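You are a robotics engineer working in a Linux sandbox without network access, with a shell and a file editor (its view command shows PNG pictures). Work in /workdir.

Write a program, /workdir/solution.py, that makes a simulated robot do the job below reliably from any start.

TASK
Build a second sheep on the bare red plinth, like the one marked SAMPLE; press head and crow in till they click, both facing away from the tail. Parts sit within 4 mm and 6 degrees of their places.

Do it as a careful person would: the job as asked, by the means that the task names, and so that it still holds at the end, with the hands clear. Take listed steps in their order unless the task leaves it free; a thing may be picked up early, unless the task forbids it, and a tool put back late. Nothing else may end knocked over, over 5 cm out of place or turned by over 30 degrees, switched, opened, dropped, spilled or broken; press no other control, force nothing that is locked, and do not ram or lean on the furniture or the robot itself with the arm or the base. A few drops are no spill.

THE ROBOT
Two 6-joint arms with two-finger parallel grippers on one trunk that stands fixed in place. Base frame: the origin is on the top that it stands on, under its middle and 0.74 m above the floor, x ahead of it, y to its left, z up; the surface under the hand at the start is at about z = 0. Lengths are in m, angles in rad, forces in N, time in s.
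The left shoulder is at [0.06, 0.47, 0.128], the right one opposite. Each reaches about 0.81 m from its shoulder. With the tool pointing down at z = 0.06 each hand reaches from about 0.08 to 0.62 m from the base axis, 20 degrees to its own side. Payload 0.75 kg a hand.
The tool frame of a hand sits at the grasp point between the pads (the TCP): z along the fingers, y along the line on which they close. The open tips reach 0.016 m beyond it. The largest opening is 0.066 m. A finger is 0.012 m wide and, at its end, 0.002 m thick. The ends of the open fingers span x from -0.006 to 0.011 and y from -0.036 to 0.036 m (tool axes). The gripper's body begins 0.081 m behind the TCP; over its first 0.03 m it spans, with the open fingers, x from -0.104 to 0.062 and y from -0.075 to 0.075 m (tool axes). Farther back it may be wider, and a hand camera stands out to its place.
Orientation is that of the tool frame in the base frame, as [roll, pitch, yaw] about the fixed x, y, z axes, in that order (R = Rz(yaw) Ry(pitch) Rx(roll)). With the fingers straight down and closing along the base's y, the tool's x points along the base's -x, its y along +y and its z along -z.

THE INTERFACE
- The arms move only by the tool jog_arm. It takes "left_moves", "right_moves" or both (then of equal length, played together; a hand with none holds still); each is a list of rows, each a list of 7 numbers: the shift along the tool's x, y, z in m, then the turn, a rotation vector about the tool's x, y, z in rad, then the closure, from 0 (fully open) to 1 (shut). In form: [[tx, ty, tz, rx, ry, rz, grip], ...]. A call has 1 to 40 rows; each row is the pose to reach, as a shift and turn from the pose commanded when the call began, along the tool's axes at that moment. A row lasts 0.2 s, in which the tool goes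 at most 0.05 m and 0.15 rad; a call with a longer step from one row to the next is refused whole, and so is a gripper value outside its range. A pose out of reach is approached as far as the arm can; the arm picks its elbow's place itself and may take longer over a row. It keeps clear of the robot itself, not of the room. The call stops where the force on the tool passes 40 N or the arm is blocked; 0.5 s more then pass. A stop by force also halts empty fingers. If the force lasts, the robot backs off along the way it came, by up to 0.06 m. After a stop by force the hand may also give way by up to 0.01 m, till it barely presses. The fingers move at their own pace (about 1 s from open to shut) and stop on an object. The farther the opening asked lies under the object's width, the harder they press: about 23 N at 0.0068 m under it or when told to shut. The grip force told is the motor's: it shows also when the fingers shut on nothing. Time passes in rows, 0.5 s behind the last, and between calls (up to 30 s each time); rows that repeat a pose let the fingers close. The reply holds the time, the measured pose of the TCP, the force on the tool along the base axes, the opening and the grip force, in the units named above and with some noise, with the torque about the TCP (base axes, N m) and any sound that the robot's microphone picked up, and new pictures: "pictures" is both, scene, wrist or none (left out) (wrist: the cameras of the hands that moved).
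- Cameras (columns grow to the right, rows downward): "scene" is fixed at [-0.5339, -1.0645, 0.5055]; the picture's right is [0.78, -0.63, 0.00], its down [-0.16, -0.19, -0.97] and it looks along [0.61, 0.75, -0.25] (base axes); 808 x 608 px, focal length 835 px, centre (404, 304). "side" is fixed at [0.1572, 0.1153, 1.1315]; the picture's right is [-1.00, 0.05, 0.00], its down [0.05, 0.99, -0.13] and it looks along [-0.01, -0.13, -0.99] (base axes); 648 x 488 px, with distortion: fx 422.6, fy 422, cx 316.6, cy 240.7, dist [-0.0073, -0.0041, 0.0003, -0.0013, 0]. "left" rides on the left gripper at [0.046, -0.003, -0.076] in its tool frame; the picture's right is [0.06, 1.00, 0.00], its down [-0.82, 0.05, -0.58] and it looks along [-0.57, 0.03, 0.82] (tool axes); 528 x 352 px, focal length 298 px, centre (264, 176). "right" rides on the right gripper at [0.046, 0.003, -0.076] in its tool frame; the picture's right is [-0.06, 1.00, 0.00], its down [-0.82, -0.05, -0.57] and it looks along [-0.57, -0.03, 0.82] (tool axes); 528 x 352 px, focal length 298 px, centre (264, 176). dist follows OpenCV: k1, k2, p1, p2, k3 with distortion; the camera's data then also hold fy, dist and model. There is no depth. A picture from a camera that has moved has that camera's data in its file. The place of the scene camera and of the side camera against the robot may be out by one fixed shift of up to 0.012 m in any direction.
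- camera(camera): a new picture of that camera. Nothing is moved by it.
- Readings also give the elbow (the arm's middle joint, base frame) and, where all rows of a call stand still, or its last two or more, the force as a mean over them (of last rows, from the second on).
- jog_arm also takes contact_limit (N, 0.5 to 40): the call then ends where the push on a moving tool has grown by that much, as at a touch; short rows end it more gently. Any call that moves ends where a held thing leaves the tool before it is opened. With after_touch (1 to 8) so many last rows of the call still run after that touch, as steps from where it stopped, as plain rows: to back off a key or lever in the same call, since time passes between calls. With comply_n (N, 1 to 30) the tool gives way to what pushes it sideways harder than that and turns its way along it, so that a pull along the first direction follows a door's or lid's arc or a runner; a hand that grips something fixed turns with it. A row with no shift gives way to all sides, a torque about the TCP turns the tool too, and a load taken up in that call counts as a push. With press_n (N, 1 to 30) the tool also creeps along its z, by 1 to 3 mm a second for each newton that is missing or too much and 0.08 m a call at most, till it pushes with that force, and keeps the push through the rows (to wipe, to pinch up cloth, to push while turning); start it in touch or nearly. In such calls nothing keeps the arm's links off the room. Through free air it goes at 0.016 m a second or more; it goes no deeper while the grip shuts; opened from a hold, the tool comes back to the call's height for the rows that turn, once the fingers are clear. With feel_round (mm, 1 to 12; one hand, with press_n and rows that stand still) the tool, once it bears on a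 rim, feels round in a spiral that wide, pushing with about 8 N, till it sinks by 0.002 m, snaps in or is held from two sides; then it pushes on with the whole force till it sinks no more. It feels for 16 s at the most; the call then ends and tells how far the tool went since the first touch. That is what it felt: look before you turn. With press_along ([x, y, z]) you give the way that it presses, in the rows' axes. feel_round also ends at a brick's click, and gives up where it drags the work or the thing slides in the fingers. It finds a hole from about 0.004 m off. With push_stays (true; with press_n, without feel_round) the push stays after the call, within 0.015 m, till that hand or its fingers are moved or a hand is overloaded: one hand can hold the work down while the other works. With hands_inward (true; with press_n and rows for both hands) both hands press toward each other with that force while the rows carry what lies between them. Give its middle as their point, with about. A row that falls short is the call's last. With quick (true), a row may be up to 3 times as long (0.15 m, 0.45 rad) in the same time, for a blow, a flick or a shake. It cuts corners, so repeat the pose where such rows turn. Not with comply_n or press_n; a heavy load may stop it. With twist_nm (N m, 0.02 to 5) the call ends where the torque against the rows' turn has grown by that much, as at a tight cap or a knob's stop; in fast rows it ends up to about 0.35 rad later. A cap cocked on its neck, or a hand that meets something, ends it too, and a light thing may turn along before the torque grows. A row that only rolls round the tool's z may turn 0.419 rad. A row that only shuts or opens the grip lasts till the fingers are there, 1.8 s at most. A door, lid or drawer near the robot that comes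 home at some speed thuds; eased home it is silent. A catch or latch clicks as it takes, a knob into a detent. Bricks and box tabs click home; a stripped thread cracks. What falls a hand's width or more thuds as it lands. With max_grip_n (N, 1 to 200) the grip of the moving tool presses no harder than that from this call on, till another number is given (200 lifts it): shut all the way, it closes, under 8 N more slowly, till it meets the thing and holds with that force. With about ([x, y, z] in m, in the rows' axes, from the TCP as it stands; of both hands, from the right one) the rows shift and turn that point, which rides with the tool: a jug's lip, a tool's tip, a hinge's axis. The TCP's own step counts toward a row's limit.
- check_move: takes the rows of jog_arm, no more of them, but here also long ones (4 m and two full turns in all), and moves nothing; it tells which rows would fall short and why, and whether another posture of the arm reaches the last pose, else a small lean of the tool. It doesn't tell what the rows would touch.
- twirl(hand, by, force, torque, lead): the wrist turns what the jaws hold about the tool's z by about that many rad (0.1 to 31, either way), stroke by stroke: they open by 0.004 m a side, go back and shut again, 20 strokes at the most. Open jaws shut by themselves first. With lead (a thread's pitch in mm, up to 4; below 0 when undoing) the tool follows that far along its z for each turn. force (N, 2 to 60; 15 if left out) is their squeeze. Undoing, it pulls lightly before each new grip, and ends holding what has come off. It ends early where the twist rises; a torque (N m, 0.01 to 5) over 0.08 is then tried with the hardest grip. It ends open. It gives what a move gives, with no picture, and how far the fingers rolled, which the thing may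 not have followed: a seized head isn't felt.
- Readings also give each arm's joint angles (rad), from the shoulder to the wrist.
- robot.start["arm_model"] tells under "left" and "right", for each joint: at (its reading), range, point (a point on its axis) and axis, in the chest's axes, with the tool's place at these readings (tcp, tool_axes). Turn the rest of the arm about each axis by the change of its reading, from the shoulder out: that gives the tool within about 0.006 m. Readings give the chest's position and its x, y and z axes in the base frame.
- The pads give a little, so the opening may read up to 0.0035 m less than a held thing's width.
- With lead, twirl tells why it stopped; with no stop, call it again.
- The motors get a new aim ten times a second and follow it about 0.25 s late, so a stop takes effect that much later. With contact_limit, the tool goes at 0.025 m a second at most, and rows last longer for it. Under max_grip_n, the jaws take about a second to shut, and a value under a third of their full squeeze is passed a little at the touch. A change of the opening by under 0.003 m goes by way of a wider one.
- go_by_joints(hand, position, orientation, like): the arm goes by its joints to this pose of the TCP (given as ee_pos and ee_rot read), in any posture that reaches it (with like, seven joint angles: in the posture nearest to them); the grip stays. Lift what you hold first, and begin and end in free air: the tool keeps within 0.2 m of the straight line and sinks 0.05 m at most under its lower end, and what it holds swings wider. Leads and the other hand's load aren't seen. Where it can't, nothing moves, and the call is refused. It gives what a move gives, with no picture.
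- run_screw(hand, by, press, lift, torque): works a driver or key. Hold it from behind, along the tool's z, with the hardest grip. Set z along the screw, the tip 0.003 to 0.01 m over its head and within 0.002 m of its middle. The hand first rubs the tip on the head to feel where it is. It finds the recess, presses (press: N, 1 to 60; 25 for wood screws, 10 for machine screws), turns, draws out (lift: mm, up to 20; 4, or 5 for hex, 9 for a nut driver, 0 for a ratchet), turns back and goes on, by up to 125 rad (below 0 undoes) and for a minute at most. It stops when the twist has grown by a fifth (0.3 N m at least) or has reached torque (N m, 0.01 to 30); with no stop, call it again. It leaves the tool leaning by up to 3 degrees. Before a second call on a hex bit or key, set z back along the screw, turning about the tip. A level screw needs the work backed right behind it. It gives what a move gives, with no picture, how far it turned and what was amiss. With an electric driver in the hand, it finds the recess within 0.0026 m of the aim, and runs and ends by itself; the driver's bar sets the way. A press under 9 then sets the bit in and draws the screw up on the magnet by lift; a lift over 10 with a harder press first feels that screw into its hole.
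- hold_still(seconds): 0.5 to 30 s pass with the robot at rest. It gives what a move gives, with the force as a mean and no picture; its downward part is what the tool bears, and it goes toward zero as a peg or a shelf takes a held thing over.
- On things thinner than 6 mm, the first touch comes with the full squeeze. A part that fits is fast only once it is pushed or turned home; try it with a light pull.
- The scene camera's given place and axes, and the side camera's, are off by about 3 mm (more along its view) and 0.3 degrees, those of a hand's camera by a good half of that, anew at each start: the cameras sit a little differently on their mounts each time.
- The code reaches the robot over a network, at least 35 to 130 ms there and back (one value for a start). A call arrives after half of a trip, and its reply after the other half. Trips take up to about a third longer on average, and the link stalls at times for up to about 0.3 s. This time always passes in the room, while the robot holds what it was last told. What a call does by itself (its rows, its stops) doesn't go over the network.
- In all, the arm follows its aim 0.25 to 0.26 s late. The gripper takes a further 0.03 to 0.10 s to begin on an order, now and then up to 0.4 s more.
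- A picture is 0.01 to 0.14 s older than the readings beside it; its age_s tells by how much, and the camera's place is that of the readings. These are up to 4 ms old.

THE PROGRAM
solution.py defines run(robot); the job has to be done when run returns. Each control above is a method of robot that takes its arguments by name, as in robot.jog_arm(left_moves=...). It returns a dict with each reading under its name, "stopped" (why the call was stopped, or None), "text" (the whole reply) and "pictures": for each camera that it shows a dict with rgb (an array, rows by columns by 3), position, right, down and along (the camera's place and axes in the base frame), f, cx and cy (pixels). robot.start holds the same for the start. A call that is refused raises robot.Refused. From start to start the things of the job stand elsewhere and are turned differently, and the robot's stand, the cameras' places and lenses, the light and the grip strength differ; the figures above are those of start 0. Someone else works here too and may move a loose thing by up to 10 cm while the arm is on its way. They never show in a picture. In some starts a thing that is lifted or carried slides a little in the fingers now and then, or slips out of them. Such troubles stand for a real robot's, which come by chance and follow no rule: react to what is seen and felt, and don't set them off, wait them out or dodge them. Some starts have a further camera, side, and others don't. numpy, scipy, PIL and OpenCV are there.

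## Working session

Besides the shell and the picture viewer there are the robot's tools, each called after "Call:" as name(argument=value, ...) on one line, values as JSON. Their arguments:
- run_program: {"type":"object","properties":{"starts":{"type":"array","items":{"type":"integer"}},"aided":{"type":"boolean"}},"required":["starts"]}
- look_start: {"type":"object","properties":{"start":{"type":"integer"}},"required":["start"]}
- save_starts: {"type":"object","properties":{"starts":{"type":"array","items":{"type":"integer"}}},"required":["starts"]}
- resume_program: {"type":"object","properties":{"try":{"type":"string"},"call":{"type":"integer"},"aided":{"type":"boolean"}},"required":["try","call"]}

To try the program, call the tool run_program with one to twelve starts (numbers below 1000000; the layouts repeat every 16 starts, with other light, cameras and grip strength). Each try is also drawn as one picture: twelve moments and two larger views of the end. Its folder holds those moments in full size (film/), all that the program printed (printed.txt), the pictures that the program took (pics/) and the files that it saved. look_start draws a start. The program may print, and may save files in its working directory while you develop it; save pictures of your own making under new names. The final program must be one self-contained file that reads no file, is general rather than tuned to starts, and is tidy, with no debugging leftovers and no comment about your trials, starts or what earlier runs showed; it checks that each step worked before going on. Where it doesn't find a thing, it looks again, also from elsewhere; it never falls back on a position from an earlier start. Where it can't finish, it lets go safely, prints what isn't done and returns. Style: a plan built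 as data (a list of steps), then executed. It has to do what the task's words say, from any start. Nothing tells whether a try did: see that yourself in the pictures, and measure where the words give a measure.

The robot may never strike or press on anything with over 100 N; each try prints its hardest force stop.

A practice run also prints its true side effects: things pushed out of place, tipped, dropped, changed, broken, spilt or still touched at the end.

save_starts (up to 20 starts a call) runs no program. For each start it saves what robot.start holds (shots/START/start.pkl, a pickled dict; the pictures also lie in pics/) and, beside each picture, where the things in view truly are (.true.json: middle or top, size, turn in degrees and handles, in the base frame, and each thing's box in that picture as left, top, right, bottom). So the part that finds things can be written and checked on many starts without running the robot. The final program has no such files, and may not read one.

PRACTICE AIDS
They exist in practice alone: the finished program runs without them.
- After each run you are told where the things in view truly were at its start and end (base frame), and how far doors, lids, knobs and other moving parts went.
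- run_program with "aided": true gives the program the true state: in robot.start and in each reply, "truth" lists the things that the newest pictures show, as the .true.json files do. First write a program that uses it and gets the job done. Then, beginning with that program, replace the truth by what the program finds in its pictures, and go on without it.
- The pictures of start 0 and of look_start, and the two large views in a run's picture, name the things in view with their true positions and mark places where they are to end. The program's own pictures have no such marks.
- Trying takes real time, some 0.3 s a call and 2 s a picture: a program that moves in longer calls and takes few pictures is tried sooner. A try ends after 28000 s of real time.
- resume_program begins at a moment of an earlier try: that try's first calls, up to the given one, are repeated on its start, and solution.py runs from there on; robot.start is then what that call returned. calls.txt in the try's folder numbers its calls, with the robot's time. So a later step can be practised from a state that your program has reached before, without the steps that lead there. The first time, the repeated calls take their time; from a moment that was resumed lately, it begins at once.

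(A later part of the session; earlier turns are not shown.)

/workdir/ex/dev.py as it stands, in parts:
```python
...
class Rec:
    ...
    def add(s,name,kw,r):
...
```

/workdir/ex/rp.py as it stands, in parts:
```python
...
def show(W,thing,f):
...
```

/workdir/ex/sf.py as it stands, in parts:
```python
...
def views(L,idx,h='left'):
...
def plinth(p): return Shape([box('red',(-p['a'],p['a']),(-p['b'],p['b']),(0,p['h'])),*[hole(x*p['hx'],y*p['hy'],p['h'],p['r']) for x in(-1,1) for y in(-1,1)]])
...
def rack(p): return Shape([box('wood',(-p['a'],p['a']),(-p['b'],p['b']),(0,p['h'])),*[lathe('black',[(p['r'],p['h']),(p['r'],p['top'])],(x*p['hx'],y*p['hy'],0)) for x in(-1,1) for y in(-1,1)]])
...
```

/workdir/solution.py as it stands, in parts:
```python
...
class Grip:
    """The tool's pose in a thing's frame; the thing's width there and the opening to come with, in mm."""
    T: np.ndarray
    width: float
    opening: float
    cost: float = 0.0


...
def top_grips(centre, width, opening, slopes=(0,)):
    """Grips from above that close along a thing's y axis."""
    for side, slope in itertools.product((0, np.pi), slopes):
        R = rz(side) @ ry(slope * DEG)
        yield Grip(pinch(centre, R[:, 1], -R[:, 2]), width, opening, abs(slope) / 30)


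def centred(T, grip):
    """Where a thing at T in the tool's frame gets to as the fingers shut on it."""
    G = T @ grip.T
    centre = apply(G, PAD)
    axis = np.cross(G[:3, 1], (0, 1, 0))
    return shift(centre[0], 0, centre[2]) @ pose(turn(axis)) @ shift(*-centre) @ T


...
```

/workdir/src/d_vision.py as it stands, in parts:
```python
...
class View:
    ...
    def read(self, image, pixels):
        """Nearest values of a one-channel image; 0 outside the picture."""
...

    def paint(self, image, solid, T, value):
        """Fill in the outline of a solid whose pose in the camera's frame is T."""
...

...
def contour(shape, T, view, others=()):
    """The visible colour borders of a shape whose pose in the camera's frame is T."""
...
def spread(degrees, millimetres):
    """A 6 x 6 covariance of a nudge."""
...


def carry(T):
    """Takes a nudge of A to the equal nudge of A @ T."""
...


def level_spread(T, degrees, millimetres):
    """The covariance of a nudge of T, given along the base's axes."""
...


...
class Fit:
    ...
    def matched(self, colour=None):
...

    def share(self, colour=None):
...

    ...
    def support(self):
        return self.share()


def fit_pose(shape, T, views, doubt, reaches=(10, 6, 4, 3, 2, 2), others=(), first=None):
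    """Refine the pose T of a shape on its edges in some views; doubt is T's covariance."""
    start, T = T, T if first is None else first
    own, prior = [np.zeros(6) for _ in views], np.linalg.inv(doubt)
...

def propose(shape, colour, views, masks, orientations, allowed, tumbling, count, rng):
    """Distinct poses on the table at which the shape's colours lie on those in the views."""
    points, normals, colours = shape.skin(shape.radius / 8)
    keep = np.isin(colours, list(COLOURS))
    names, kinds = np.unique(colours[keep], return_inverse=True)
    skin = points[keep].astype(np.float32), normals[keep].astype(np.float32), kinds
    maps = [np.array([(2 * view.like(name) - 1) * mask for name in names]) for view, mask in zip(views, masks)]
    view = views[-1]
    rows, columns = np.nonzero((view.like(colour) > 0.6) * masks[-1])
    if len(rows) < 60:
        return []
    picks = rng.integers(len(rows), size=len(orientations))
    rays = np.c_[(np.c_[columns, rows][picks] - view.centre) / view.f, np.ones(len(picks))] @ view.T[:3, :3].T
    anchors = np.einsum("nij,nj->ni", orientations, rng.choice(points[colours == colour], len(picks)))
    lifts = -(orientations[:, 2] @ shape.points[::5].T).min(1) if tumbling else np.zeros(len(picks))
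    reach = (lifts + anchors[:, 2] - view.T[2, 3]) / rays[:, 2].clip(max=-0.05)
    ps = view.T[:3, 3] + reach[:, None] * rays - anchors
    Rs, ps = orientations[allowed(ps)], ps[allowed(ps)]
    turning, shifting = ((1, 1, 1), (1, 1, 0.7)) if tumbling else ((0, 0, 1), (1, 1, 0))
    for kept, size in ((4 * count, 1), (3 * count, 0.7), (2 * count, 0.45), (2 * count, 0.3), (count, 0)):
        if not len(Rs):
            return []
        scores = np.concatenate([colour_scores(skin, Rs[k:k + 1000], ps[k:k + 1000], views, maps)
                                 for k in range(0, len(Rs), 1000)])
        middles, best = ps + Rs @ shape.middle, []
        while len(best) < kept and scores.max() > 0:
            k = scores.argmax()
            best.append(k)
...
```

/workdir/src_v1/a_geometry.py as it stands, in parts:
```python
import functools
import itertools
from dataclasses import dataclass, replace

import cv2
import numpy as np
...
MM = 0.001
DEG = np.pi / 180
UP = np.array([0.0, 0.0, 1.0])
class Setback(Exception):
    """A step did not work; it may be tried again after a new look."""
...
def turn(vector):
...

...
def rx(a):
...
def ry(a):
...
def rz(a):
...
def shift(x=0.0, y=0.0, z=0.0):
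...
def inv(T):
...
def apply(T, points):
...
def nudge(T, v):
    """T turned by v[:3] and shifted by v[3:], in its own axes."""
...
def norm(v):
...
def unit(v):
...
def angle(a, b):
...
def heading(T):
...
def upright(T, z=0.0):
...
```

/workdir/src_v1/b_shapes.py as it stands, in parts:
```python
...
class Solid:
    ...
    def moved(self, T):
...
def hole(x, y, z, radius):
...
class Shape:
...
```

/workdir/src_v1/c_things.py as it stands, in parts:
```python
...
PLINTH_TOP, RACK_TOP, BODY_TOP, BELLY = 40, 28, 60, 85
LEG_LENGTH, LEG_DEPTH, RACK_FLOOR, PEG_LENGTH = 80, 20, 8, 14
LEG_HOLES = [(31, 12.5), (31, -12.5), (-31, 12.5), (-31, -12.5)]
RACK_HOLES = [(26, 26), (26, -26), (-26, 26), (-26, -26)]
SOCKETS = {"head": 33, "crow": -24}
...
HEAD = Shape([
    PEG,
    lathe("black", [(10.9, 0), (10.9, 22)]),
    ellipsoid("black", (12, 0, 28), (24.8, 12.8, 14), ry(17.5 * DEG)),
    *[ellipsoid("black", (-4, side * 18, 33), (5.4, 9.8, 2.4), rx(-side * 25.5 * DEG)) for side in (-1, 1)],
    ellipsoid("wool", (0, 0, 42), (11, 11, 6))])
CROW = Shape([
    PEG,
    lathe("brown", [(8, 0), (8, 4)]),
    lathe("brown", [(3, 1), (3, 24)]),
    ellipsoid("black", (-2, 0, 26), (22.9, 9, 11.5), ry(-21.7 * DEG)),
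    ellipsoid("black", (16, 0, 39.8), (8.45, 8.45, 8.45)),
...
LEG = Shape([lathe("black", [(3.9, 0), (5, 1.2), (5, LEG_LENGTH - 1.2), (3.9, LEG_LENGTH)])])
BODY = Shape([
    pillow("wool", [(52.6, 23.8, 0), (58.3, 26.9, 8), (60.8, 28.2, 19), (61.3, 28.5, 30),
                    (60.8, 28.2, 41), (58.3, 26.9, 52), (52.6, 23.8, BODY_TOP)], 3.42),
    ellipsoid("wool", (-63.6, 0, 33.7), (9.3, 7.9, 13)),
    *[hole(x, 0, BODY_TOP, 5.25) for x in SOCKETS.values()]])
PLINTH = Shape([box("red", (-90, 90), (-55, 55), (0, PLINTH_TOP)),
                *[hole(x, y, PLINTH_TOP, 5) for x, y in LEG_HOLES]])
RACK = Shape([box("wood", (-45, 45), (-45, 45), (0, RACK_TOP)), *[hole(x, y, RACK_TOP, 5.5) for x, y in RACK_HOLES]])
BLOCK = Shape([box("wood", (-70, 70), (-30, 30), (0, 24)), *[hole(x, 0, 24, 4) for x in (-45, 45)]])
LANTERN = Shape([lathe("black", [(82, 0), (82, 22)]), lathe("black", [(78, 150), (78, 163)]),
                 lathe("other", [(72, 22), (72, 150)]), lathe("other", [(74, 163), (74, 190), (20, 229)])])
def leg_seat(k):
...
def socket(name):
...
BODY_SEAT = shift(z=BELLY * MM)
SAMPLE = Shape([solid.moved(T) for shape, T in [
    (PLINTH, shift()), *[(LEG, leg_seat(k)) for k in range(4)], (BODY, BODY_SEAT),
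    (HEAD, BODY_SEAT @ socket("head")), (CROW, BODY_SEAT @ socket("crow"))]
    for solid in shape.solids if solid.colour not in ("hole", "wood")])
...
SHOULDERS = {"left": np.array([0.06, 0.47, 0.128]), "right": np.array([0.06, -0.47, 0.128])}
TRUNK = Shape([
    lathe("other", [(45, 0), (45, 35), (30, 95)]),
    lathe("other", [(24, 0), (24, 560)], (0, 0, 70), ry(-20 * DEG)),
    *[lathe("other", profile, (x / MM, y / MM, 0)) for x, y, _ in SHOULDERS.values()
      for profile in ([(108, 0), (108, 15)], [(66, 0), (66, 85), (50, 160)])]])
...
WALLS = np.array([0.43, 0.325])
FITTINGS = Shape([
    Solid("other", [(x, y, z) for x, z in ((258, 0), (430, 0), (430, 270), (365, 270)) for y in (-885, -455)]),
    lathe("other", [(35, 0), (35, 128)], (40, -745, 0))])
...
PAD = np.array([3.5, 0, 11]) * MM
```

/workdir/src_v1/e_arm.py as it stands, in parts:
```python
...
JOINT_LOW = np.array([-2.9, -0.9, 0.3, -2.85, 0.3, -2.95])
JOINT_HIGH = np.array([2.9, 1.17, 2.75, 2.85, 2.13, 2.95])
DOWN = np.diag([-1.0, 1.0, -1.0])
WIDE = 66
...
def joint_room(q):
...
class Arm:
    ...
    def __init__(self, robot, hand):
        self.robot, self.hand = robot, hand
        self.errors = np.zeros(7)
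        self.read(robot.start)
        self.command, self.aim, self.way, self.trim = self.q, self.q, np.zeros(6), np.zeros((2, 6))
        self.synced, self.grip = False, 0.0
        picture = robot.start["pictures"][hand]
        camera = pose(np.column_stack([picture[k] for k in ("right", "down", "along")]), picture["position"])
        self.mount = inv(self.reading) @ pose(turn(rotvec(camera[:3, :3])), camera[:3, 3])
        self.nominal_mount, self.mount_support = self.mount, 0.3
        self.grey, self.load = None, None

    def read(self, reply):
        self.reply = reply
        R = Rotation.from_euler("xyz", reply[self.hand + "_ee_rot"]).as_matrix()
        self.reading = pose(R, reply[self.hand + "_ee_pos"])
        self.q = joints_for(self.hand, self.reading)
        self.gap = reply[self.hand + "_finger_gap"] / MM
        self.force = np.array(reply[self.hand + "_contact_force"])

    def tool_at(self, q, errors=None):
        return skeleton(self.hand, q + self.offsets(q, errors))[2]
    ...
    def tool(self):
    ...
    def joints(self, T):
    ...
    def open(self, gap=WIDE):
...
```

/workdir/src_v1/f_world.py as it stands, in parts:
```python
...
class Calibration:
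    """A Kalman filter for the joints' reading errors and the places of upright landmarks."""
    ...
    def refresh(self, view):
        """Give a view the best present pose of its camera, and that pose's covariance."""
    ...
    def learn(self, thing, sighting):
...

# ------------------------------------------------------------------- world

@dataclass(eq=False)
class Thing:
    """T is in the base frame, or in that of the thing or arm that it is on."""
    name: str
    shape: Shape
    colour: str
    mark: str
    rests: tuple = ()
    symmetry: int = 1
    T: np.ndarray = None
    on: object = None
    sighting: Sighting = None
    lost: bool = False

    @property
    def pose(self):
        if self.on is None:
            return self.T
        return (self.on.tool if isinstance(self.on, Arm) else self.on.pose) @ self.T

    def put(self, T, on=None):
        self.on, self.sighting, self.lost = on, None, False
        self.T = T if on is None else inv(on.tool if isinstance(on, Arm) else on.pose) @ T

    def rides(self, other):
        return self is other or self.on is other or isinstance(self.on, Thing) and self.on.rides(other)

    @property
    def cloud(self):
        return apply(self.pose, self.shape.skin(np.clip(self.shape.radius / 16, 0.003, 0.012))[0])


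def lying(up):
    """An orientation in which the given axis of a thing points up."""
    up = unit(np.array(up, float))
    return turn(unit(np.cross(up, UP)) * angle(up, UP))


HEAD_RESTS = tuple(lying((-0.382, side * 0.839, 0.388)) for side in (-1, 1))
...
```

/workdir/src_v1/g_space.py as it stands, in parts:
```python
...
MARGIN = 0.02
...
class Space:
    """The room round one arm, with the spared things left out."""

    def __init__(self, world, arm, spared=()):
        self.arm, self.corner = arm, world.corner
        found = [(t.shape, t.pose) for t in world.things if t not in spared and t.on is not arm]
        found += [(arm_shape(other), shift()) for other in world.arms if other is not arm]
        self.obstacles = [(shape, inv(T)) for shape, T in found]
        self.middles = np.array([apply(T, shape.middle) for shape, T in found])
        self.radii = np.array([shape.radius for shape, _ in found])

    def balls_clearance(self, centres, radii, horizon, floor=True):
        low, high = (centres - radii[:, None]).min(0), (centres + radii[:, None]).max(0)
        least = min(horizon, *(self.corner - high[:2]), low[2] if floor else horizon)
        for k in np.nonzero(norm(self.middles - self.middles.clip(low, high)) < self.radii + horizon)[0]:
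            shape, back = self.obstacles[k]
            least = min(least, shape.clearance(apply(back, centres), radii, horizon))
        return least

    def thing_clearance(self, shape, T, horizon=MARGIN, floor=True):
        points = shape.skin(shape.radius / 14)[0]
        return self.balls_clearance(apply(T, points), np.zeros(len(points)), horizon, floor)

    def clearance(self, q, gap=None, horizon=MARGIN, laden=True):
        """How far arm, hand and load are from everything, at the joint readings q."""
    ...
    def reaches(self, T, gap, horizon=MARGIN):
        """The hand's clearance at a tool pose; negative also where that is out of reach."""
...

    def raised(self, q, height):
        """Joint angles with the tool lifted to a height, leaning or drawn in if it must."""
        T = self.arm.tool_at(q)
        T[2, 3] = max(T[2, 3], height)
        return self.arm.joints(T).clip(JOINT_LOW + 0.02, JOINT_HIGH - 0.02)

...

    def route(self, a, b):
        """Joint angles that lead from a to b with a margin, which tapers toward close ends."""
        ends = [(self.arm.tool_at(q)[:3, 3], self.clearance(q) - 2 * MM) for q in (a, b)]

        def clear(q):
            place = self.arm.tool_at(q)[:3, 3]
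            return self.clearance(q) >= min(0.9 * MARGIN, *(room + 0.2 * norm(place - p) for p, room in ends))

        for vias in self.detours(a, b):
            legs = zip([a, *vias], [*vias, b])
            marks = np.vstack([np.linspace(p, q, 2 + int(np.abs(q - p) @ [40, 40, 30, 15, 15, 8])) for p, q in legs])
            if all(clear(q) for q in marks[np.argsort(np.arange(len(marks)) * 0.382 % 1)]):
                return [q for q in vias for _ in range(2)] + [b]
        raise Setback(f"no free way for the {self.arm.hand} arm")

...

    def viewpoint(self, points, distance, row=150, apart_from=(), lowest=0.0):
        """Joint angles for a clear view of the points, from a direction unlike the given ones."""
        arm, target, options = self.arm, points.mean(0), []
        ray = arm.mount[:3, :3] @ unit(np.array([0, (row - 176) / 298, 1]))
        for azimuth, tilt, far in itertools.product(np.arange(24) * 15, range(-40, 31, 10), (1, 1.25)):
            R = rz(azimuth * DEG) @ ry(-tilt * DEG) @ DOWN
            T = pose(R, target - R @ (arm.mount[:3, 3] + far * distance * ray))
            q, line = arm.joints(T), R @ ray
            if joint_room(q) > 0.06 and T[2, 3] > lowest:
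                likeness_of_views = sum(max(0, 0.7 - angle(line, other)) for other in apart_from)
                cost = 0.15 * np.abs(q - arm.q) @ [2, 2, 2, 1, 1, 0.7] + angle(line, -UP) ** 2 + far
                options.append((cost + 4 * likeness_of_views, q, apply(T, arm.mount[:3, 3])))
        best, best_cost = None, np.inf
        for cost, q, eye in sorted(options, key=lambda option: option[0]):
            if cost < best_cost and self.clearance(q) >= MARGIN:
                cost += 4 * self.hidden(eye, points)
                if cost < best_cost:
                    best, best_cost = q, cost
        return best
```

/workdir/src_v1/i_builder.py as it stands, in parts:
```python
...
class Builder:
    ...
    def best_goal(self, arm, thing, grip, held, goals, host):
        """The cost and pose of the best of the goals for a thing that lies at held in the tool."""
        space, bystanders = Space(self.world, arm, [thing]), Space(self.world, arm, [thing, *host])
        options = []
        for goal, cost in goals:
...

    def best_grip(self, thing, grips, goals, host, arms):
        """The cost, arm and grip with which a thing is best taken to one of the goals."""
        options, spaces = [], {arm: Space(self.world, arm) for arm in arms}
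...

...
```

View /workdir/v/a.png

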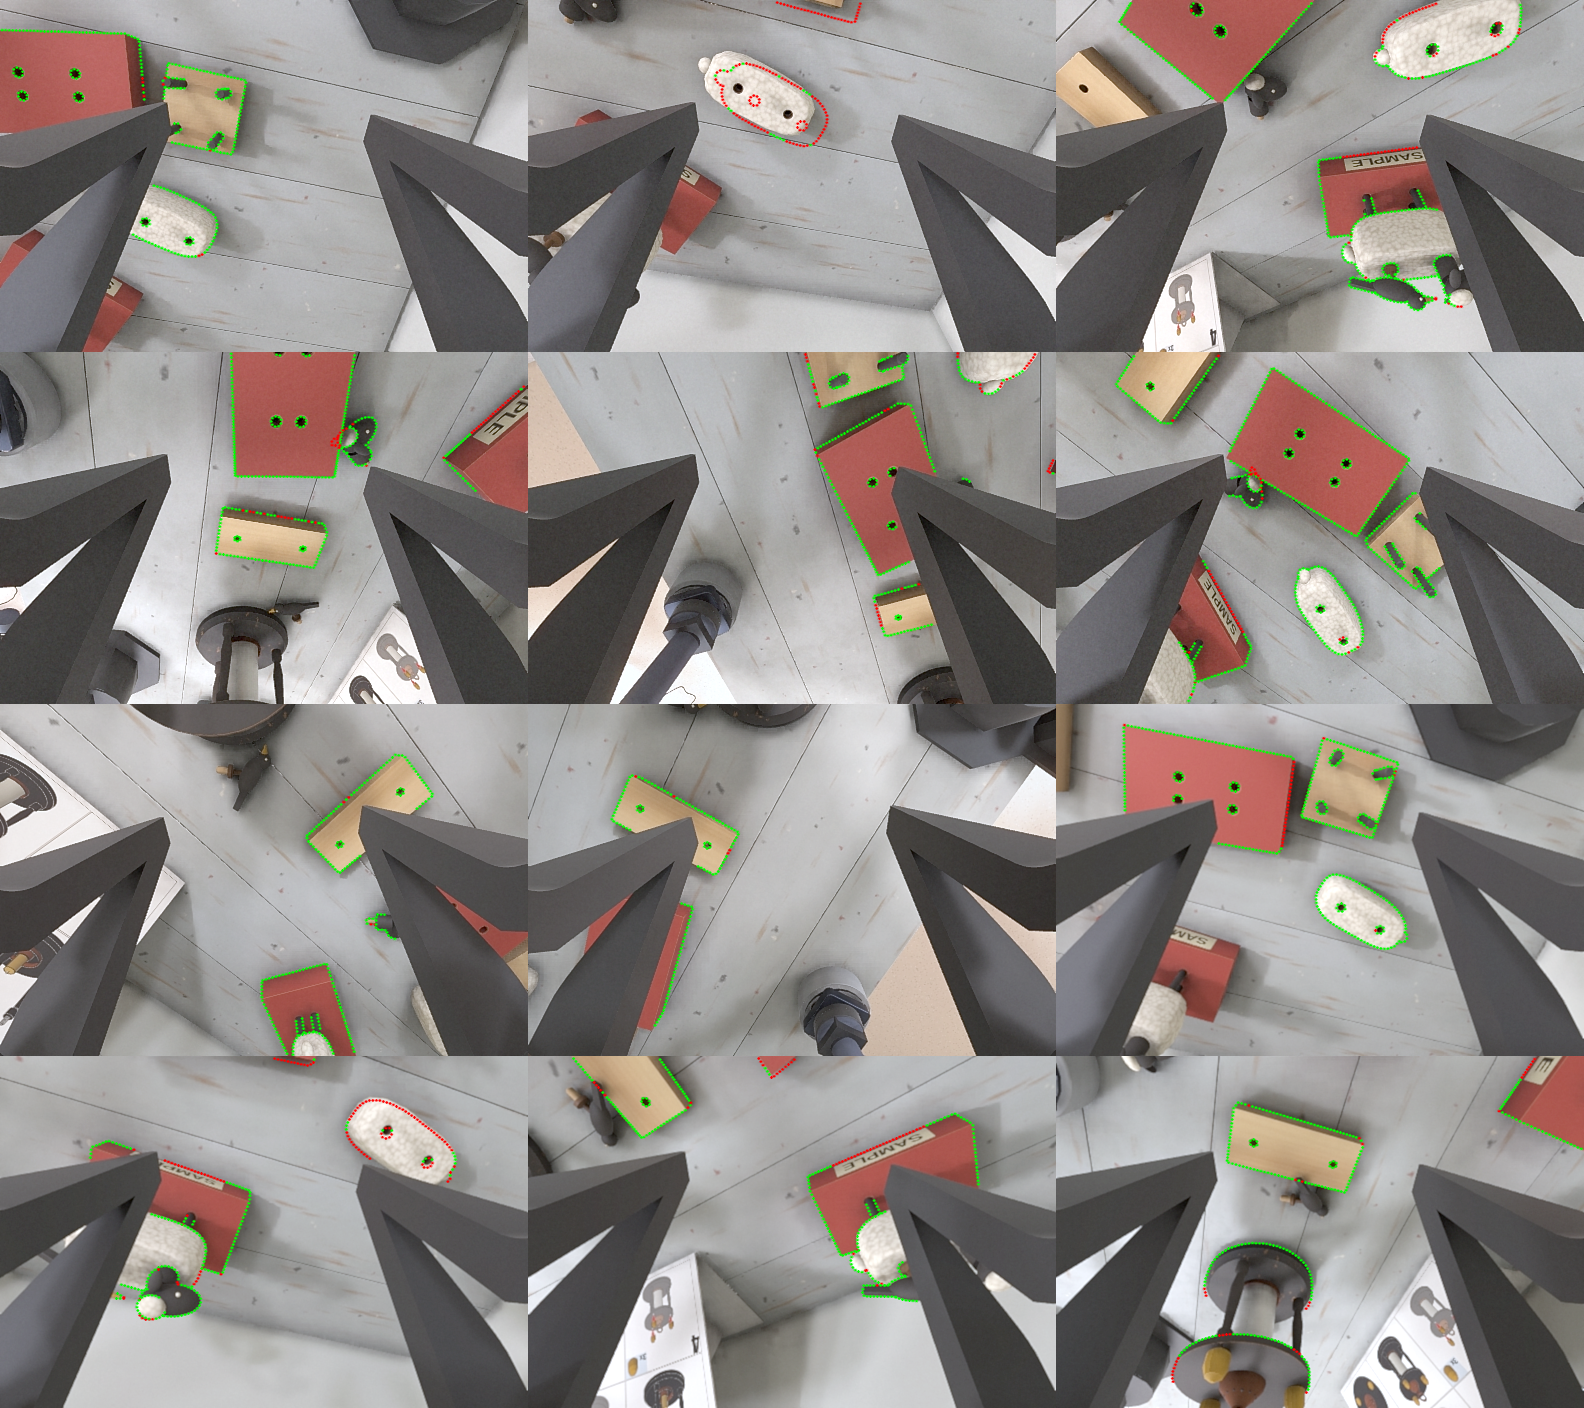

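```bash
cd /workdir; python - <<'E'
p='src/f_world.py'; s=open(p).read()
head=s[:s.index('# ------------------------------------------------------------------- world')]
open(p,'w').write(head+'''# ------------------------------------------------------------------- world

@dataclass(eq=False)
class Thing:
    """T is in the base frame, or in that of the thing or arm that it is on.

    A thing with rests can lie in any way, most likely in one of those; the others stand upright.
    A part belongs at a seat on its host, and is home once it is known to be fast there.
    """
    name: str
    shape: Shape
    colour: str
    mark: str
    rests: tuple = ()
    symmetry: int = 1
    T: np.ndarray = None
    on: object = None
    host: object = None
    seat: np.ndarray = None
    home: bool = False
    sighting: Sighting = None
    lost: bool = False

    @property
    def pose(self):
        if self.on is None:
            return self.T
        return (self.on.tool if isinstance(self.on, Arm) else self.on.pose) @ self.T

    def put(self, T, on=None):
        self.on, self.sighting, self.lost, self.home = on, None, False, False
        self.T = T if on is None else inv(on.tool if isinstance(on, Arm) else on.pose) @ T

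    def fixed_to(self, other):
        return self is other or self.home and self.on.fixed_to(other)

    @property
    def misfit(self):
        """Its pose in the frame of its seat."""
        return inv(self.host.pose @ self.seat) @ self.pose

    @property
    def middle(self):
        return apply(self.pose, self.shape.middle)

    @property
    def bottom(self):
        return apply(self.pose, self.shape.points)[:, 2].min()


def lying(up):
    """An orientation in which the given axis of a thing points up."""
    up = unit(np.array(up, float))
    return turn(unit(np.cross(up, UP)) * angle(up, UP))


RESTS = {"head": tuple(lying((-0.382, side * 0.839, 0.388)) for side in (-1, 1)),
         "crow": tuple(lying((0.125, side * 0.991, 0.035)) for side in (-1, 1)),
         "leg": (rx(np.pi / 2),),
         "body": tuple(rx(k * np.pi / 2) for k in range(4))}


class World:
    """What is known of the things on the bench."""

    def __init__(self, arms):
        self.rack = Thing("rack", RACK, "wood", "black", symmetry=4)
        self.block = Thing("block", BLOCK, "wood", "hole", symmetry=2)
        self.sample = Thing("sample", SAMPLE, "red", "black")
        self.plinth = Thing("plinth", PLINTH, "red", "hole", symmetry=2)
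        self.lantern = Thing("lantern", LANTERN, "black", "black")
        self.body = Thing("body", BODY, "wool", "hole", host=self.plinth, seat=BODY_SEAT)
        self.head, self.crow = (Thing(name, shape, "black", "black", RESTS[name], host=self.body, seat=socket(name))
                                for name, shape in (("head", HEAD), ("crow", CROW)))
        self.legs = [Thing("leg", LEG, "black", "black", T=shift(x * MM, y * MM, RACK_FLOOR * MM), on=self.rack,
                           home=True, host=self.plinth, seat=leg_seat(k)) for k, (x, y) in enumerate(RACK_HOLES)]
        self.trunk = Thing("trunk", TRUNK, "other", "other", T=shift())
        self.fittings = Thing("fittings", FITTINGS, "other", "other")
        self.loose = [self.rack, self.sample, self.plinth, self.block, self.body, self.lantern, self.head, self.crow]
        self.parts = [*self.legs, self.body, self.head, self.crow]
        self.arms = arms
        self.calibration = Calibration(arms, [self.rack, self.sample, self.plinth, self.block])
        self.corner, self.rng = np.array([0.65, 0.55]), np.random.default_rng(0)

    @property
    def things(self):
        def known(thing):
            return thing.T is not None and (not isinstance(thing.on, Thing) or known(thing.on))
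        return [thing for thing in [*self.loose, *self.legs, self.trunk, self.fittings] if known(thing)]

    def whole(self, thing):
        """The shape of a thing with all that is fixed to it."""
        fixed = [solid.moved(inv(thing.pose) @ part.pose if thing.T is not None else part.T)
                 for part in self.parts if part is not thing and part.fixed_to(thing) for solid in part.shape.solids]
        return Shape(thing.shape.solids + fixed) if fixed else thing.shape

    def others(self, thing, view):
        """The things that may hide a thing in a view."""
        return [(other.shape, other.pose) for other in self.things if not other.fixed_to(thing) and not other.lost
                and not (isinstance(other.on, Arm) and other.on is not view.arm)]

    def on_bench(self, places):
        return ((places[:, :2] > (0.03, -0.45)) & (places[:, :2] < self.corner + 0.03)).all(1)

    def floor_at(self, places):
        """The height of the flat top under each place."""
        floor = np.zeros(len(places))
        for thing in (self.block, self.rack, self.plinth):
            if thing.T is not None:
                over = (np.abs(apply(inv(thing.pose), places)[:, :2]) < thing.shape.high[:2]).all(1)
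                floor[over] = thing.shape.high[2]
        return floor

    def convincing(self, thing, fit):
        return fit.support > 0.45 and fit.matched() > (25 if thing.rests else 50) and fit.share(thing.mark) > 0.35

    def accept(self, thing, fit):
        """Take a fit as the thing's place. What a new calibration shifts is shifted with it."""
        for sighting in fit.sightings:
            if thing in self.calibration.slots and sighting.matches.sum() > 40:
                self.calibration.learn(thing, sighting)
        last = fit.sightings[-1]
        while thing.home:
            thing, last = thing.on, replace(last, T=last.T @ inv(thing.T))
        thing.put(last.view.T @ last.T, thing.on)
        if thing.on is None:
            thing.sighting = last
        for other in self.loose + self.legs:
            if other.sighting:
                self.calibration.refresh(other.sighting.view)
                other.T = other.sighting.view.T @ other.sighting.T
        if self.rack.T is not None:
            self.fittings.T = shift(*self.rack.T[:2, 3])
            self.corner = self.rack.T[:2, 3] + WALLS

    def in_sight(self, thing, view):
        """How many contour samples of a thing a view should show."""
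        back = inv(view.T)
        others = [(shape, back @ P) for shape, P in self.others(thing, view)]
        return len(contour(self.whole(thing), back @ thing.pose, view, others).points)

    def prior(self, thing, T, degrees, millimetres):
        """A pose and its covariance, given how a thing can turn and slide on what bears it."""
        if isinstance(thing.on, Arm):
            A = carry(shift(*-PAD) @ thing.T)
            pinched = A @ spread(np.array([0.25, 1, 0.25]) * degrees, np.array([0.8, 0.4, 0.8])) @ A.T
            slide, spin = np.r_[0, 0, 0, T[2, :3] * millimetres * MM], np.r_[UP * degrees * DEG, 0, 0, 0]
            return T, pinched + np.outer(slide, slide) + np.outer(spin, spin)
        if thing.home or thing.on is None and not thing.rests:
            height = (inv(self.plinth.pose) @ T)[2, 3] if thing.home else 0
            return upright(T, height), level_spread(T, (0.02, 0.02, degrees), (millimetres, millimetres, 0.1))
        return T, level_spread(T, (degrees / 2, degrees / 2, degrees), (millimetres, millimetres, millimetres / 2))

    def refit(self, thing, views, degrees=4, millimetres=8, T=None, starts=1):
        """Fit a thing near where it is thought to be; a poor fit is begun again from poses round about."""
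        for view in views:
            self.calibration.refresh(view)
            if isinstance(thing.on, Arm):
                view.doubt = spread(0.05, 0.2)
        T, doubt = self.prior(thing, thing.pose if T is None else T, degrees, millimetres)
        shape, others, best = self.whole(thing), self.others(thing, views[-1]), None
        for start in range(starts):
            first = nudge(T, np.linalg.cholesky(doubt) @ self.rng.normal(size=6) * 1.3) if start else T
            fit = fit_pose(shape, T, views, doubt, (12, 8, 6, 4, 3, 2, 2), others, first)
            if best is None or fit.support > best.support + 0.02:
                best = fit
            if best.support > 0.78:
                break
        return best

    def search(self, thing, views, near=None, radius=0.05):
        """The best fit of a thing anywhere in the views, or near a place; None if none convinces."""
        masks = []
        for view in views:
            self.calibration.refresh(view)
            taken = np.zeros_like(view.free)
            for shape, T in self.others(thing, view):
                for solid in shape.solids:
                    if solid.colour in (thing.colour, "other"):
                        view.paint(taken, solid, inv(view.T) @ T, 1)
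            masks.append(view.free * (1 - cv2.dilate(taken, np.ones((5, 5), np.uint8))))
            masks[-1][[0, -1]], masks[-1][:, [0, -1]] = 0, 0
        count = 6000 if thing.rests else 1500
        known = 0.0 if thing.T is None else heading(thing.T)
        orientations = turn((known + self.rng.uniform(-np.pi, np.pi, (count, 1)) / thing.symmetry) * UP)
        if thing.rests:
            tumbles = Rotation.random(count // 2, random_state=self.rng).as_matrix()
            orientations = orientations @ np.concatenate([self.rng.choice(thing.rests, count // 2), tumbles])

        def allowed(places):
            return self.on_bench(places) & (True if near is None else norm(places[:, :2] - near[:2]) < radius)

        guesses = [thing.pose] if thing.T is not None else []
        guesses += propose(self.whole(thing), thing.colour, views, masks, orientations, allowed,
                           self.floor_at if thing.rests else None, self.rng)
        fits = [self.refit(thing, views, 24 if thing.rests else 10, 10, T) for T in guesses]
        return max((fit for fit in fits if self.convincing(thing, fit)), key=lambda fit: fit.merit, default=None)

    def notice(self, view):
        """Bring the upright things in a view up to date, and with them the calibration."""
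        for thing in self.loose:
            self.calibration.refresh(view)
            if thing.T is None or thing.lost or thing.rests or thing.on or self.in_sight(thing, view) < 60:
                continue
            fit = self.refit(thing, [view])
            if fit.support < 0.65:
                fit = self.search(thing, [view], thing.T[:3, 3], 0.13)
            if fit and fit.support > 0.55:
                self.accept(thing, fit)
''')
p='src/d_vision.py'; s=open(p).read()
s=s.replace('''        return self.share()
''','''        return self.share()

    @property
    def merit(self):
        return self.support * self.matched() ** 0.5
''')
s=s.replace('''def propose(shape, colour, views, masks, orientations, allowed, tumbling, count, rng):
    """Distinct poses on the table at which the shape's colours lie on those in the views."""
''','''def propose(shape, colour, views, masks, orientations, allowed, floor_at, rng):
    """Distinct poses at which the shape's colours lie on those in the views.

    With floor_at the shape may lie in any way and on other things; without, it stands on the bench.
    """
''')
s=s.replace('''    lifts = -(orientations[:, 2] @ shape.points[::5].T).min(1) if tumbling else np.zeros(len(picks))
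    reach = (lifts + anchors[:, 2] - view.T[2, 3]) / rays[:, 2].clip(max=-0.05)
    ps = view.T[:3, 3] + reach[:, None] * rays - anchors
    Rs, ps = orientations[allowed(ps)], ps[allowed(ps)]
    turning, shifting = ((1, 1, 1), (1, 1, 0.7)) if tumbling else ((0, 0, 1), (1, 1, 0))
''','''
    def places(heights):
        reach = (heights + anchors[:, 2] - view.T[2, 3]) / rays[:, 2].clip(max=-0.05)
        return view.T[:3, 3] + reach[:, None] * rays - anchors

    lifts = np.zeros(len(picks))
    if floor_at:
        lifts = -(orientations[:, 2] @ shape.points[::3].T).min(1)
        lifts[::2] += floor_at(places(lifts + 0.03))[::2]
    ps = places(lifts)
    Rs, ps = orientations[allowed(ps)], ps[allowed(ps)]
    turning, shifting, count = ((1, 1, 1), (1, 1, 0.7), 6) if floor_at else ((0, 0, 1), (1, 1, 0), 3)
''')
open(p,'w').write(s)

p='src/e_arm.py'; s=open(p).read()
s=s.replace('''        self.errors = np.zeros(7)
        self.read(robot.start)
''','''        self.errors, self.clicks = np.zeros(7), 0
        self.read(robot.start)
''')
s=s.replace("self.grey, self.load = None, None","self.grey, self.load, self.held_by = None, None, None")
s=s.replace('''        self.force = np.array(reply[self.hand + "_contact_force"])
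''','''        self.force = np.array(reply[self.hand + "_contact_force"])
        self.clicks += bool(re.search(r"heard:.*(snap|click)", reply["text"]))
''')
open(p,'w').write(s)
p='src/a_geometry.py'; s=open(p).read()
s=s.replace("import itertools\n","import itertools\nimport re\nfrom collections import Counter\n")
open(p,'w').write(s)
p='src/c_things.py'; s=open(p).read()
s=s.replace("    *[hole(x, 0, BODY_TOP, 5.25) for x in SOCKETS.values()]])","    *[hole(x, 0, BODY_TOP, 5.25) for x in SOCKETS.values()], *[hole(x, y, 0, 5.5) for x, y in LEG_HOLES]])")
open(p,'w').write(s)

p='src/g_space.py'; s=open(p).read()
s=s.replace('''    def __init__(self, world, arm, spared=()):
        self.arm, self.corner = arm, world.corner
''','''    def __init__(self, world, arm, spared=(), floor=0.0):
        self.arm, self.corner, self.floor = arm, world.corner, floor
''')
s=s.replace('''    def balls_clearance(self, centres, radii, horizon, floor=True):''','''    def balls_clearance(self, centres, radii, horizon):''')
s=s.replace("low[2] if floor else horizon)","low[2] - self.floor)")
s=s.replace("def thing_clearance(self, shape, T, horizon=MARGIN, floor=True):","def thing_clearance(self, shape, T, horizon=MARGIN):").replace("np.zeros(len(points)), horizon, floor)","np.zeros(len(points)), horizon)")
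a=s.index('    def raised(self'); b=s.index('    def route(self')
s=s[:a]+'''    def raised(self, q, height, back=0.0):
        """Joint angles with the tool drawn back and lifted to a height, as far as the joints allow."""
        T = self.arm.tool_at(q) @ shift(z=-back)
        T[2, 3] = max(T[2, 3], height)
        return self.arm.joints(T).clip(JOINT_LOW + 0.02, JOINT_HIGH - 0.02)

    def detours(self, a, b):
        yield []
        heights = [self.arm.tool_at(q)[2, 3] for q in (a, b)]
        for rise in (0, 0.04, 0.09, 0.15, 0.22):
            top = max(heights) + rise
            middle = [self.raised((a + b) / 2, top)]
            yield middle
            for backs in ((0, 0), (0.06, 0), (0, 0.06), (0.06, 0.06)):
                first, last = ([self.raised(q, z + (top - z) * t, back) for t in (0.01 if back else 0.5, 1)]
                               for q, z, back in zip((a, b), heights, backs))
                yield first + last[::-1]
                yield first + middle + last[::-1]
        rng = np.random.default_rng(0)
        for attempt in range(200):
            size = (0.1 + attempt / 200) * np.array([0.5, 0.4, 0.4, 0.6, 0.6, 0.6])
            first, last = ([self.raised(q, z + rng.uniform(0, 0.05), rng.uniform(0, 0.08)),
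                            self.raised(q + size * rng.normal(size=6), z + rng.uniform(0.05, 0.25))]
                           for q, z in zip((a, b), heights))
            yield first + last[::-1]

'''+s[b:]
s=s.replace('''        ends = [(self.arm.tool_at(q)[:3, 3], self.clearance(q) - 2 * MM) for q in (a, b)]
''','''        if joint_room(b) < 0 or self.clearance(b) < 0:
            raise Setback(f"no room for the {self.arm.hand} arm")
        ends = [(self.arm.tool_at(q)[:3, 3], self.clearance(q) - 2 * MM) for q in (a, b)]
''')
s=s.replace('''    def viewpoint(self, points, distance, row=150, apart_from=(), lowest=0.0):
        """Joint angles for a clear view of the points, from a direction unlike the given ones."""''','''    def viewpoint(self, points, distance, apart_from=(), lowest=0.0):
        """The cost and joint angles of a clear view of the points, from a direction unlike the given ones."""''')
s=s.replace("unit(np.array([0, (row - 176) / 298, 1]))","unit(np.array([0, -0.12, 1]))")
s=s.replace('''        return best
''','''        return best_cost, best
''')
open(p,'w').write(s)
E
cat > src/h_grips.py <<'E'


# ------------------------------------------------------------------- grips

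@dataclass
class Grip:
    """The tool's pose in a thing's frame; the thing's width there and the opening to come with, in mm."""
    T: np.ndarray
    width: float
    opening: float
    cost: float = 0.0


def pinch(centre, R):
    """The tool pose with the pads on a centre, given in mm, pointing down the z axis of R."""
    return pose(R @ DOWN, np.array(centre) * MM - R @ DOWN @ PAD)


def round_grips(T, frame, width, slopes, cost=0.0):
    """Grips across the z axis of a frame on a thing at T; the slope is the tool's from that axis.

    With a slope over 0 the camera is on the side to which the axis points.
    """
    up = (T @ frame)[2, :3]
    level = np.arctan2(-up[1], -up[0])
    sides = np.arange(24) * 15 if abs(up[2]) > 0.85 else np.add.outer((0, 180), (-24, -12, 0, 12, 24)).ravel()
    for side, slope in itertools.product(sides, slopes):
        R = rz(level + side * DEG) @ ry(slope * DEG)
        if up @ R[:, 2] > 0.3:
            for play in (14, 9):
                yield Grip(frame @ pinch(1.5 * R[:, 2], R), width, width + play, cost + 0.2 * (play < 10))


def top_grips(centre, width, opening, slopes=(0, 10, -10, 20, -20), axes=np.eye(3)):
    """Grips from above that close along a thing's y axis."""
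    for side, slope in itertools.product((0, np.pi), slopes):
        yield Grip(pinch(centre, axes @ rz(side) @ ry(slope * DEG)), width, opening, abs(slope) / 30)


def fitting_grips(name, T):
    """Grips on a part at T that leave it free to go into its place."""
    if name == "body":
        for x in (0, 8, -8):
            yield from (replace(g, cost=g.cost + abs(x) / 20) for g in top_grips((x, 0, 35), 57, WIDE))
            for side in (-1, 1):
                yield from top_grips((x, side * 4, 30), 60, WIDE, axes=rx(-side * np.pi / 2))
    elif name == "leg":
        for slope in (0, 15, 30, 45, 60, 75):
            yield from round_grips(T, shift(z=66 * MM), 10, [slope], slope / 40)
    else:
        for height in {"head": (8, 10), "crow": (2, 3.5)}[name]:
            yield from round_grips(T, shift(z=height * MM), {"head": 22, "crow": 16}[name], range(0, 91, 5))


def turning_grips(name):
    return top_grips((14, 0, 28), 25.5, 40) if name == "head" else top_grips((-1, 0, 27), 18, 34)


def carrying_grips(name, T):
    """Grips that only serve to move a part at T."""
    if name == "body":
        yield from fitting_grips(name, T)
        return
    waists = {"leg": [((0, 0, z), 0, 10, abs(z - 40) / 50) for z in (14, 40, 66)],
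              "head": [((0, 0, 9), 0, 22, 0), ((14, 0, 27.4), 107.5, 26.5, 0.1), ((0, 0, -8), 0, 8, 0.4)],
              "crow": [((0, 0, 2), 0, 16, 0), ((-14, 0, 21.2), 68.3, 20.5, 0.2), ((-37, 0, 14.8), 67.1, 8, 0.4),
                       ((0, 0, -8), 0, 8, 0.4)]}
    for centre, pitch, width, cost in waists[name]:
        yield from round_grips(T, pose(ry(pitch * DEG), np.array(centre) * MM), width, range(-170, 181, 10), cost)


def centred(T, grip):
    """Where a thing at T in the tool's frame gets to as the fingers shut on it."""
    G = T @ grip.T
    centre = apply(G, PAD)
    axis = np.cross(G[:3, 1], (0, 1, 0))
    return shift(centre[0], 0, centre[2]) @ pose(turn(axis)) @ shift(*-centre) @ T


# ---------------------------------------------------------------- choosing

STANDOFF = 0.045


def effort(arm, q):
    """The cost of a posture: more near the joints' ends and far from the present one."""
    return 3 * max(0.0, 0.3 - joint_room(q)) + 0.03 * np.abs(q - arm.q).sum() if joint_room(q) > 0.05 else np.inf


def crowding(space, poses, enough=1 * MM):
    """The cost of passing some tool poses, each with its opening: more where there is little room."""
    room = 8 * MM
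    for T, gap in poses:
        room = min(room, space.reaches(T, gap, 8 * MM))
        if room < enough:
            return np.inf
    return 2 * MM / max(room, 0.7 * MM) - 0.25


def way_in(T, grip):
    """The tool poses and openings on the way to a grip at T, and up from it."""
    return [(T, grip.width + 5), (T, grip.opening), (T @ shift(z=-0.012), grip.opening),
            (T @ shift(z=-0.025), grip.opening), (T @ shift(z=-STANDOFF), WIDE), (shift(z=0.04) @ T, grip.opening)]


def floor_under(thing):
    """The bench's height as it is seen at a thing that lies on it."""
    return thing.bottom if abs(thing.bottom) < 5 * MM else 0.0


def best_goal(world, arm, thing, grip, held, goals, enough=1 * MM):
    """The cost and pose of the best of the goals for a thing that lies at held in the tool."""
    space, best = Space(world, arm, [thing]), (np.inf, None)
    options = [(cost + effort(arm, arm.joints(goal @ inv(held))), goal) for goal, cost in goals]
    for cost, goal in sorted(options, key=lambda option: option[0]):
        if cost >= best[0]:
            break
        T = goal @ inv(held)
        poses = [T, shift(z=0.02) @ T, shift(z=0.045) @ T, T @ shift(z=-0.02), T @ shift(z=-STANDOFF)]
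        cost += crowding(space, [(P, grip.opening) for P in poses], enough)
        if cost < best[0] and space.thing_clearance(thing.shape, shift(z=0.018) @ goal, 3 * MM) > 0:
            best = cost, goal
    return best


def best_grip(world, thing, grips, goals):
    """The cost, arm and grip with which a thing is best taken to one of the goals."""
    spaces, best = {arm: Space(world, arm, floor=floor_under(thing)) for arm in world.arms}, (np.inf, None, None)
    options = [(grip.cost + arm.reluctance + effort(arm, arm.joints(thing.pose @ grip.T)), arm, grip)
               for grip in grips for arm in world.arms]
    for cost, arm, grip in sorted(options, key=lambda option: option[0]):
        if cost + 0.2 >= best[0]:
            break
        cost += crowding(spaces[arm], way_in(thing.pose @ grip.T, grip))
        if cost + 0.2 < best[0]:
            cost += best_goal(world, arm, thing, grip, inv(grip.T), goals)[0]
            best = min(best, (cost, arm, grip), key=lambda option: option[0])
    return best


def free_spots(world, thing):
    """Goals on the bench at which a part lies in the open, within the left arm's reach."""
    space, spots = Space(world, world.arms[0], [thing], floor=-1), []
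    for x, y in itertools.product(np.arange(0.12, 0.56, 0.025), np.arange(-0.16, 0.42, 0.025)):
        near, high = (space.balls_clearance(np.array([[x, y, z]]), np.zeros(1), 0.13) for z in (0.01, 0.14))
        reach = norm(np.array([x, y]) - SHOULDERS["left"][:2])
        if near > thing.shape.radius + 0.005 and reach > 0.24 and norm(thing.middle[:2] - (x, y)) > 0.03:
            spots.append((15 * max(0, 0.08 - near) + 10 * (0.13 - high) + 8 * max(0, reach - 0.52), x, y))
    chosen = []
    for cost, x, y in sorted(spots):
        if all(np.hypot(x - a, y - b) > 0.07 for _, a, b in chosen):
            chosen.append((cost, x, y))
    goals = []
    for R, k in itertools.product(RESTS[thing.name][:1 if thing is world.body else 2], range(12)):
        R = rz(k * np.pi / 6) @ R
        middle, lift = R @ thing.shape.middle, 2 * MM - (thing.shape.points @ R[2]).min()
        goals += [(pose(R, (x - middle[0], y - middle[1], lift)), cost) for cost, x, y in chosen[:10]]
    return goals
E
python - <<'E'
p='/workdir/src/e_arm.py'; s=open(p).read()
s=s.replace("        self.synced, self.grip = False, 0.0\n","        self.synced, self.grip, self.reluctance = False, 0.0, 0.0 if hand == \"left\" else 0.3\n")
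open(p,'w').write(s)
E
```

```text
(no output)
```

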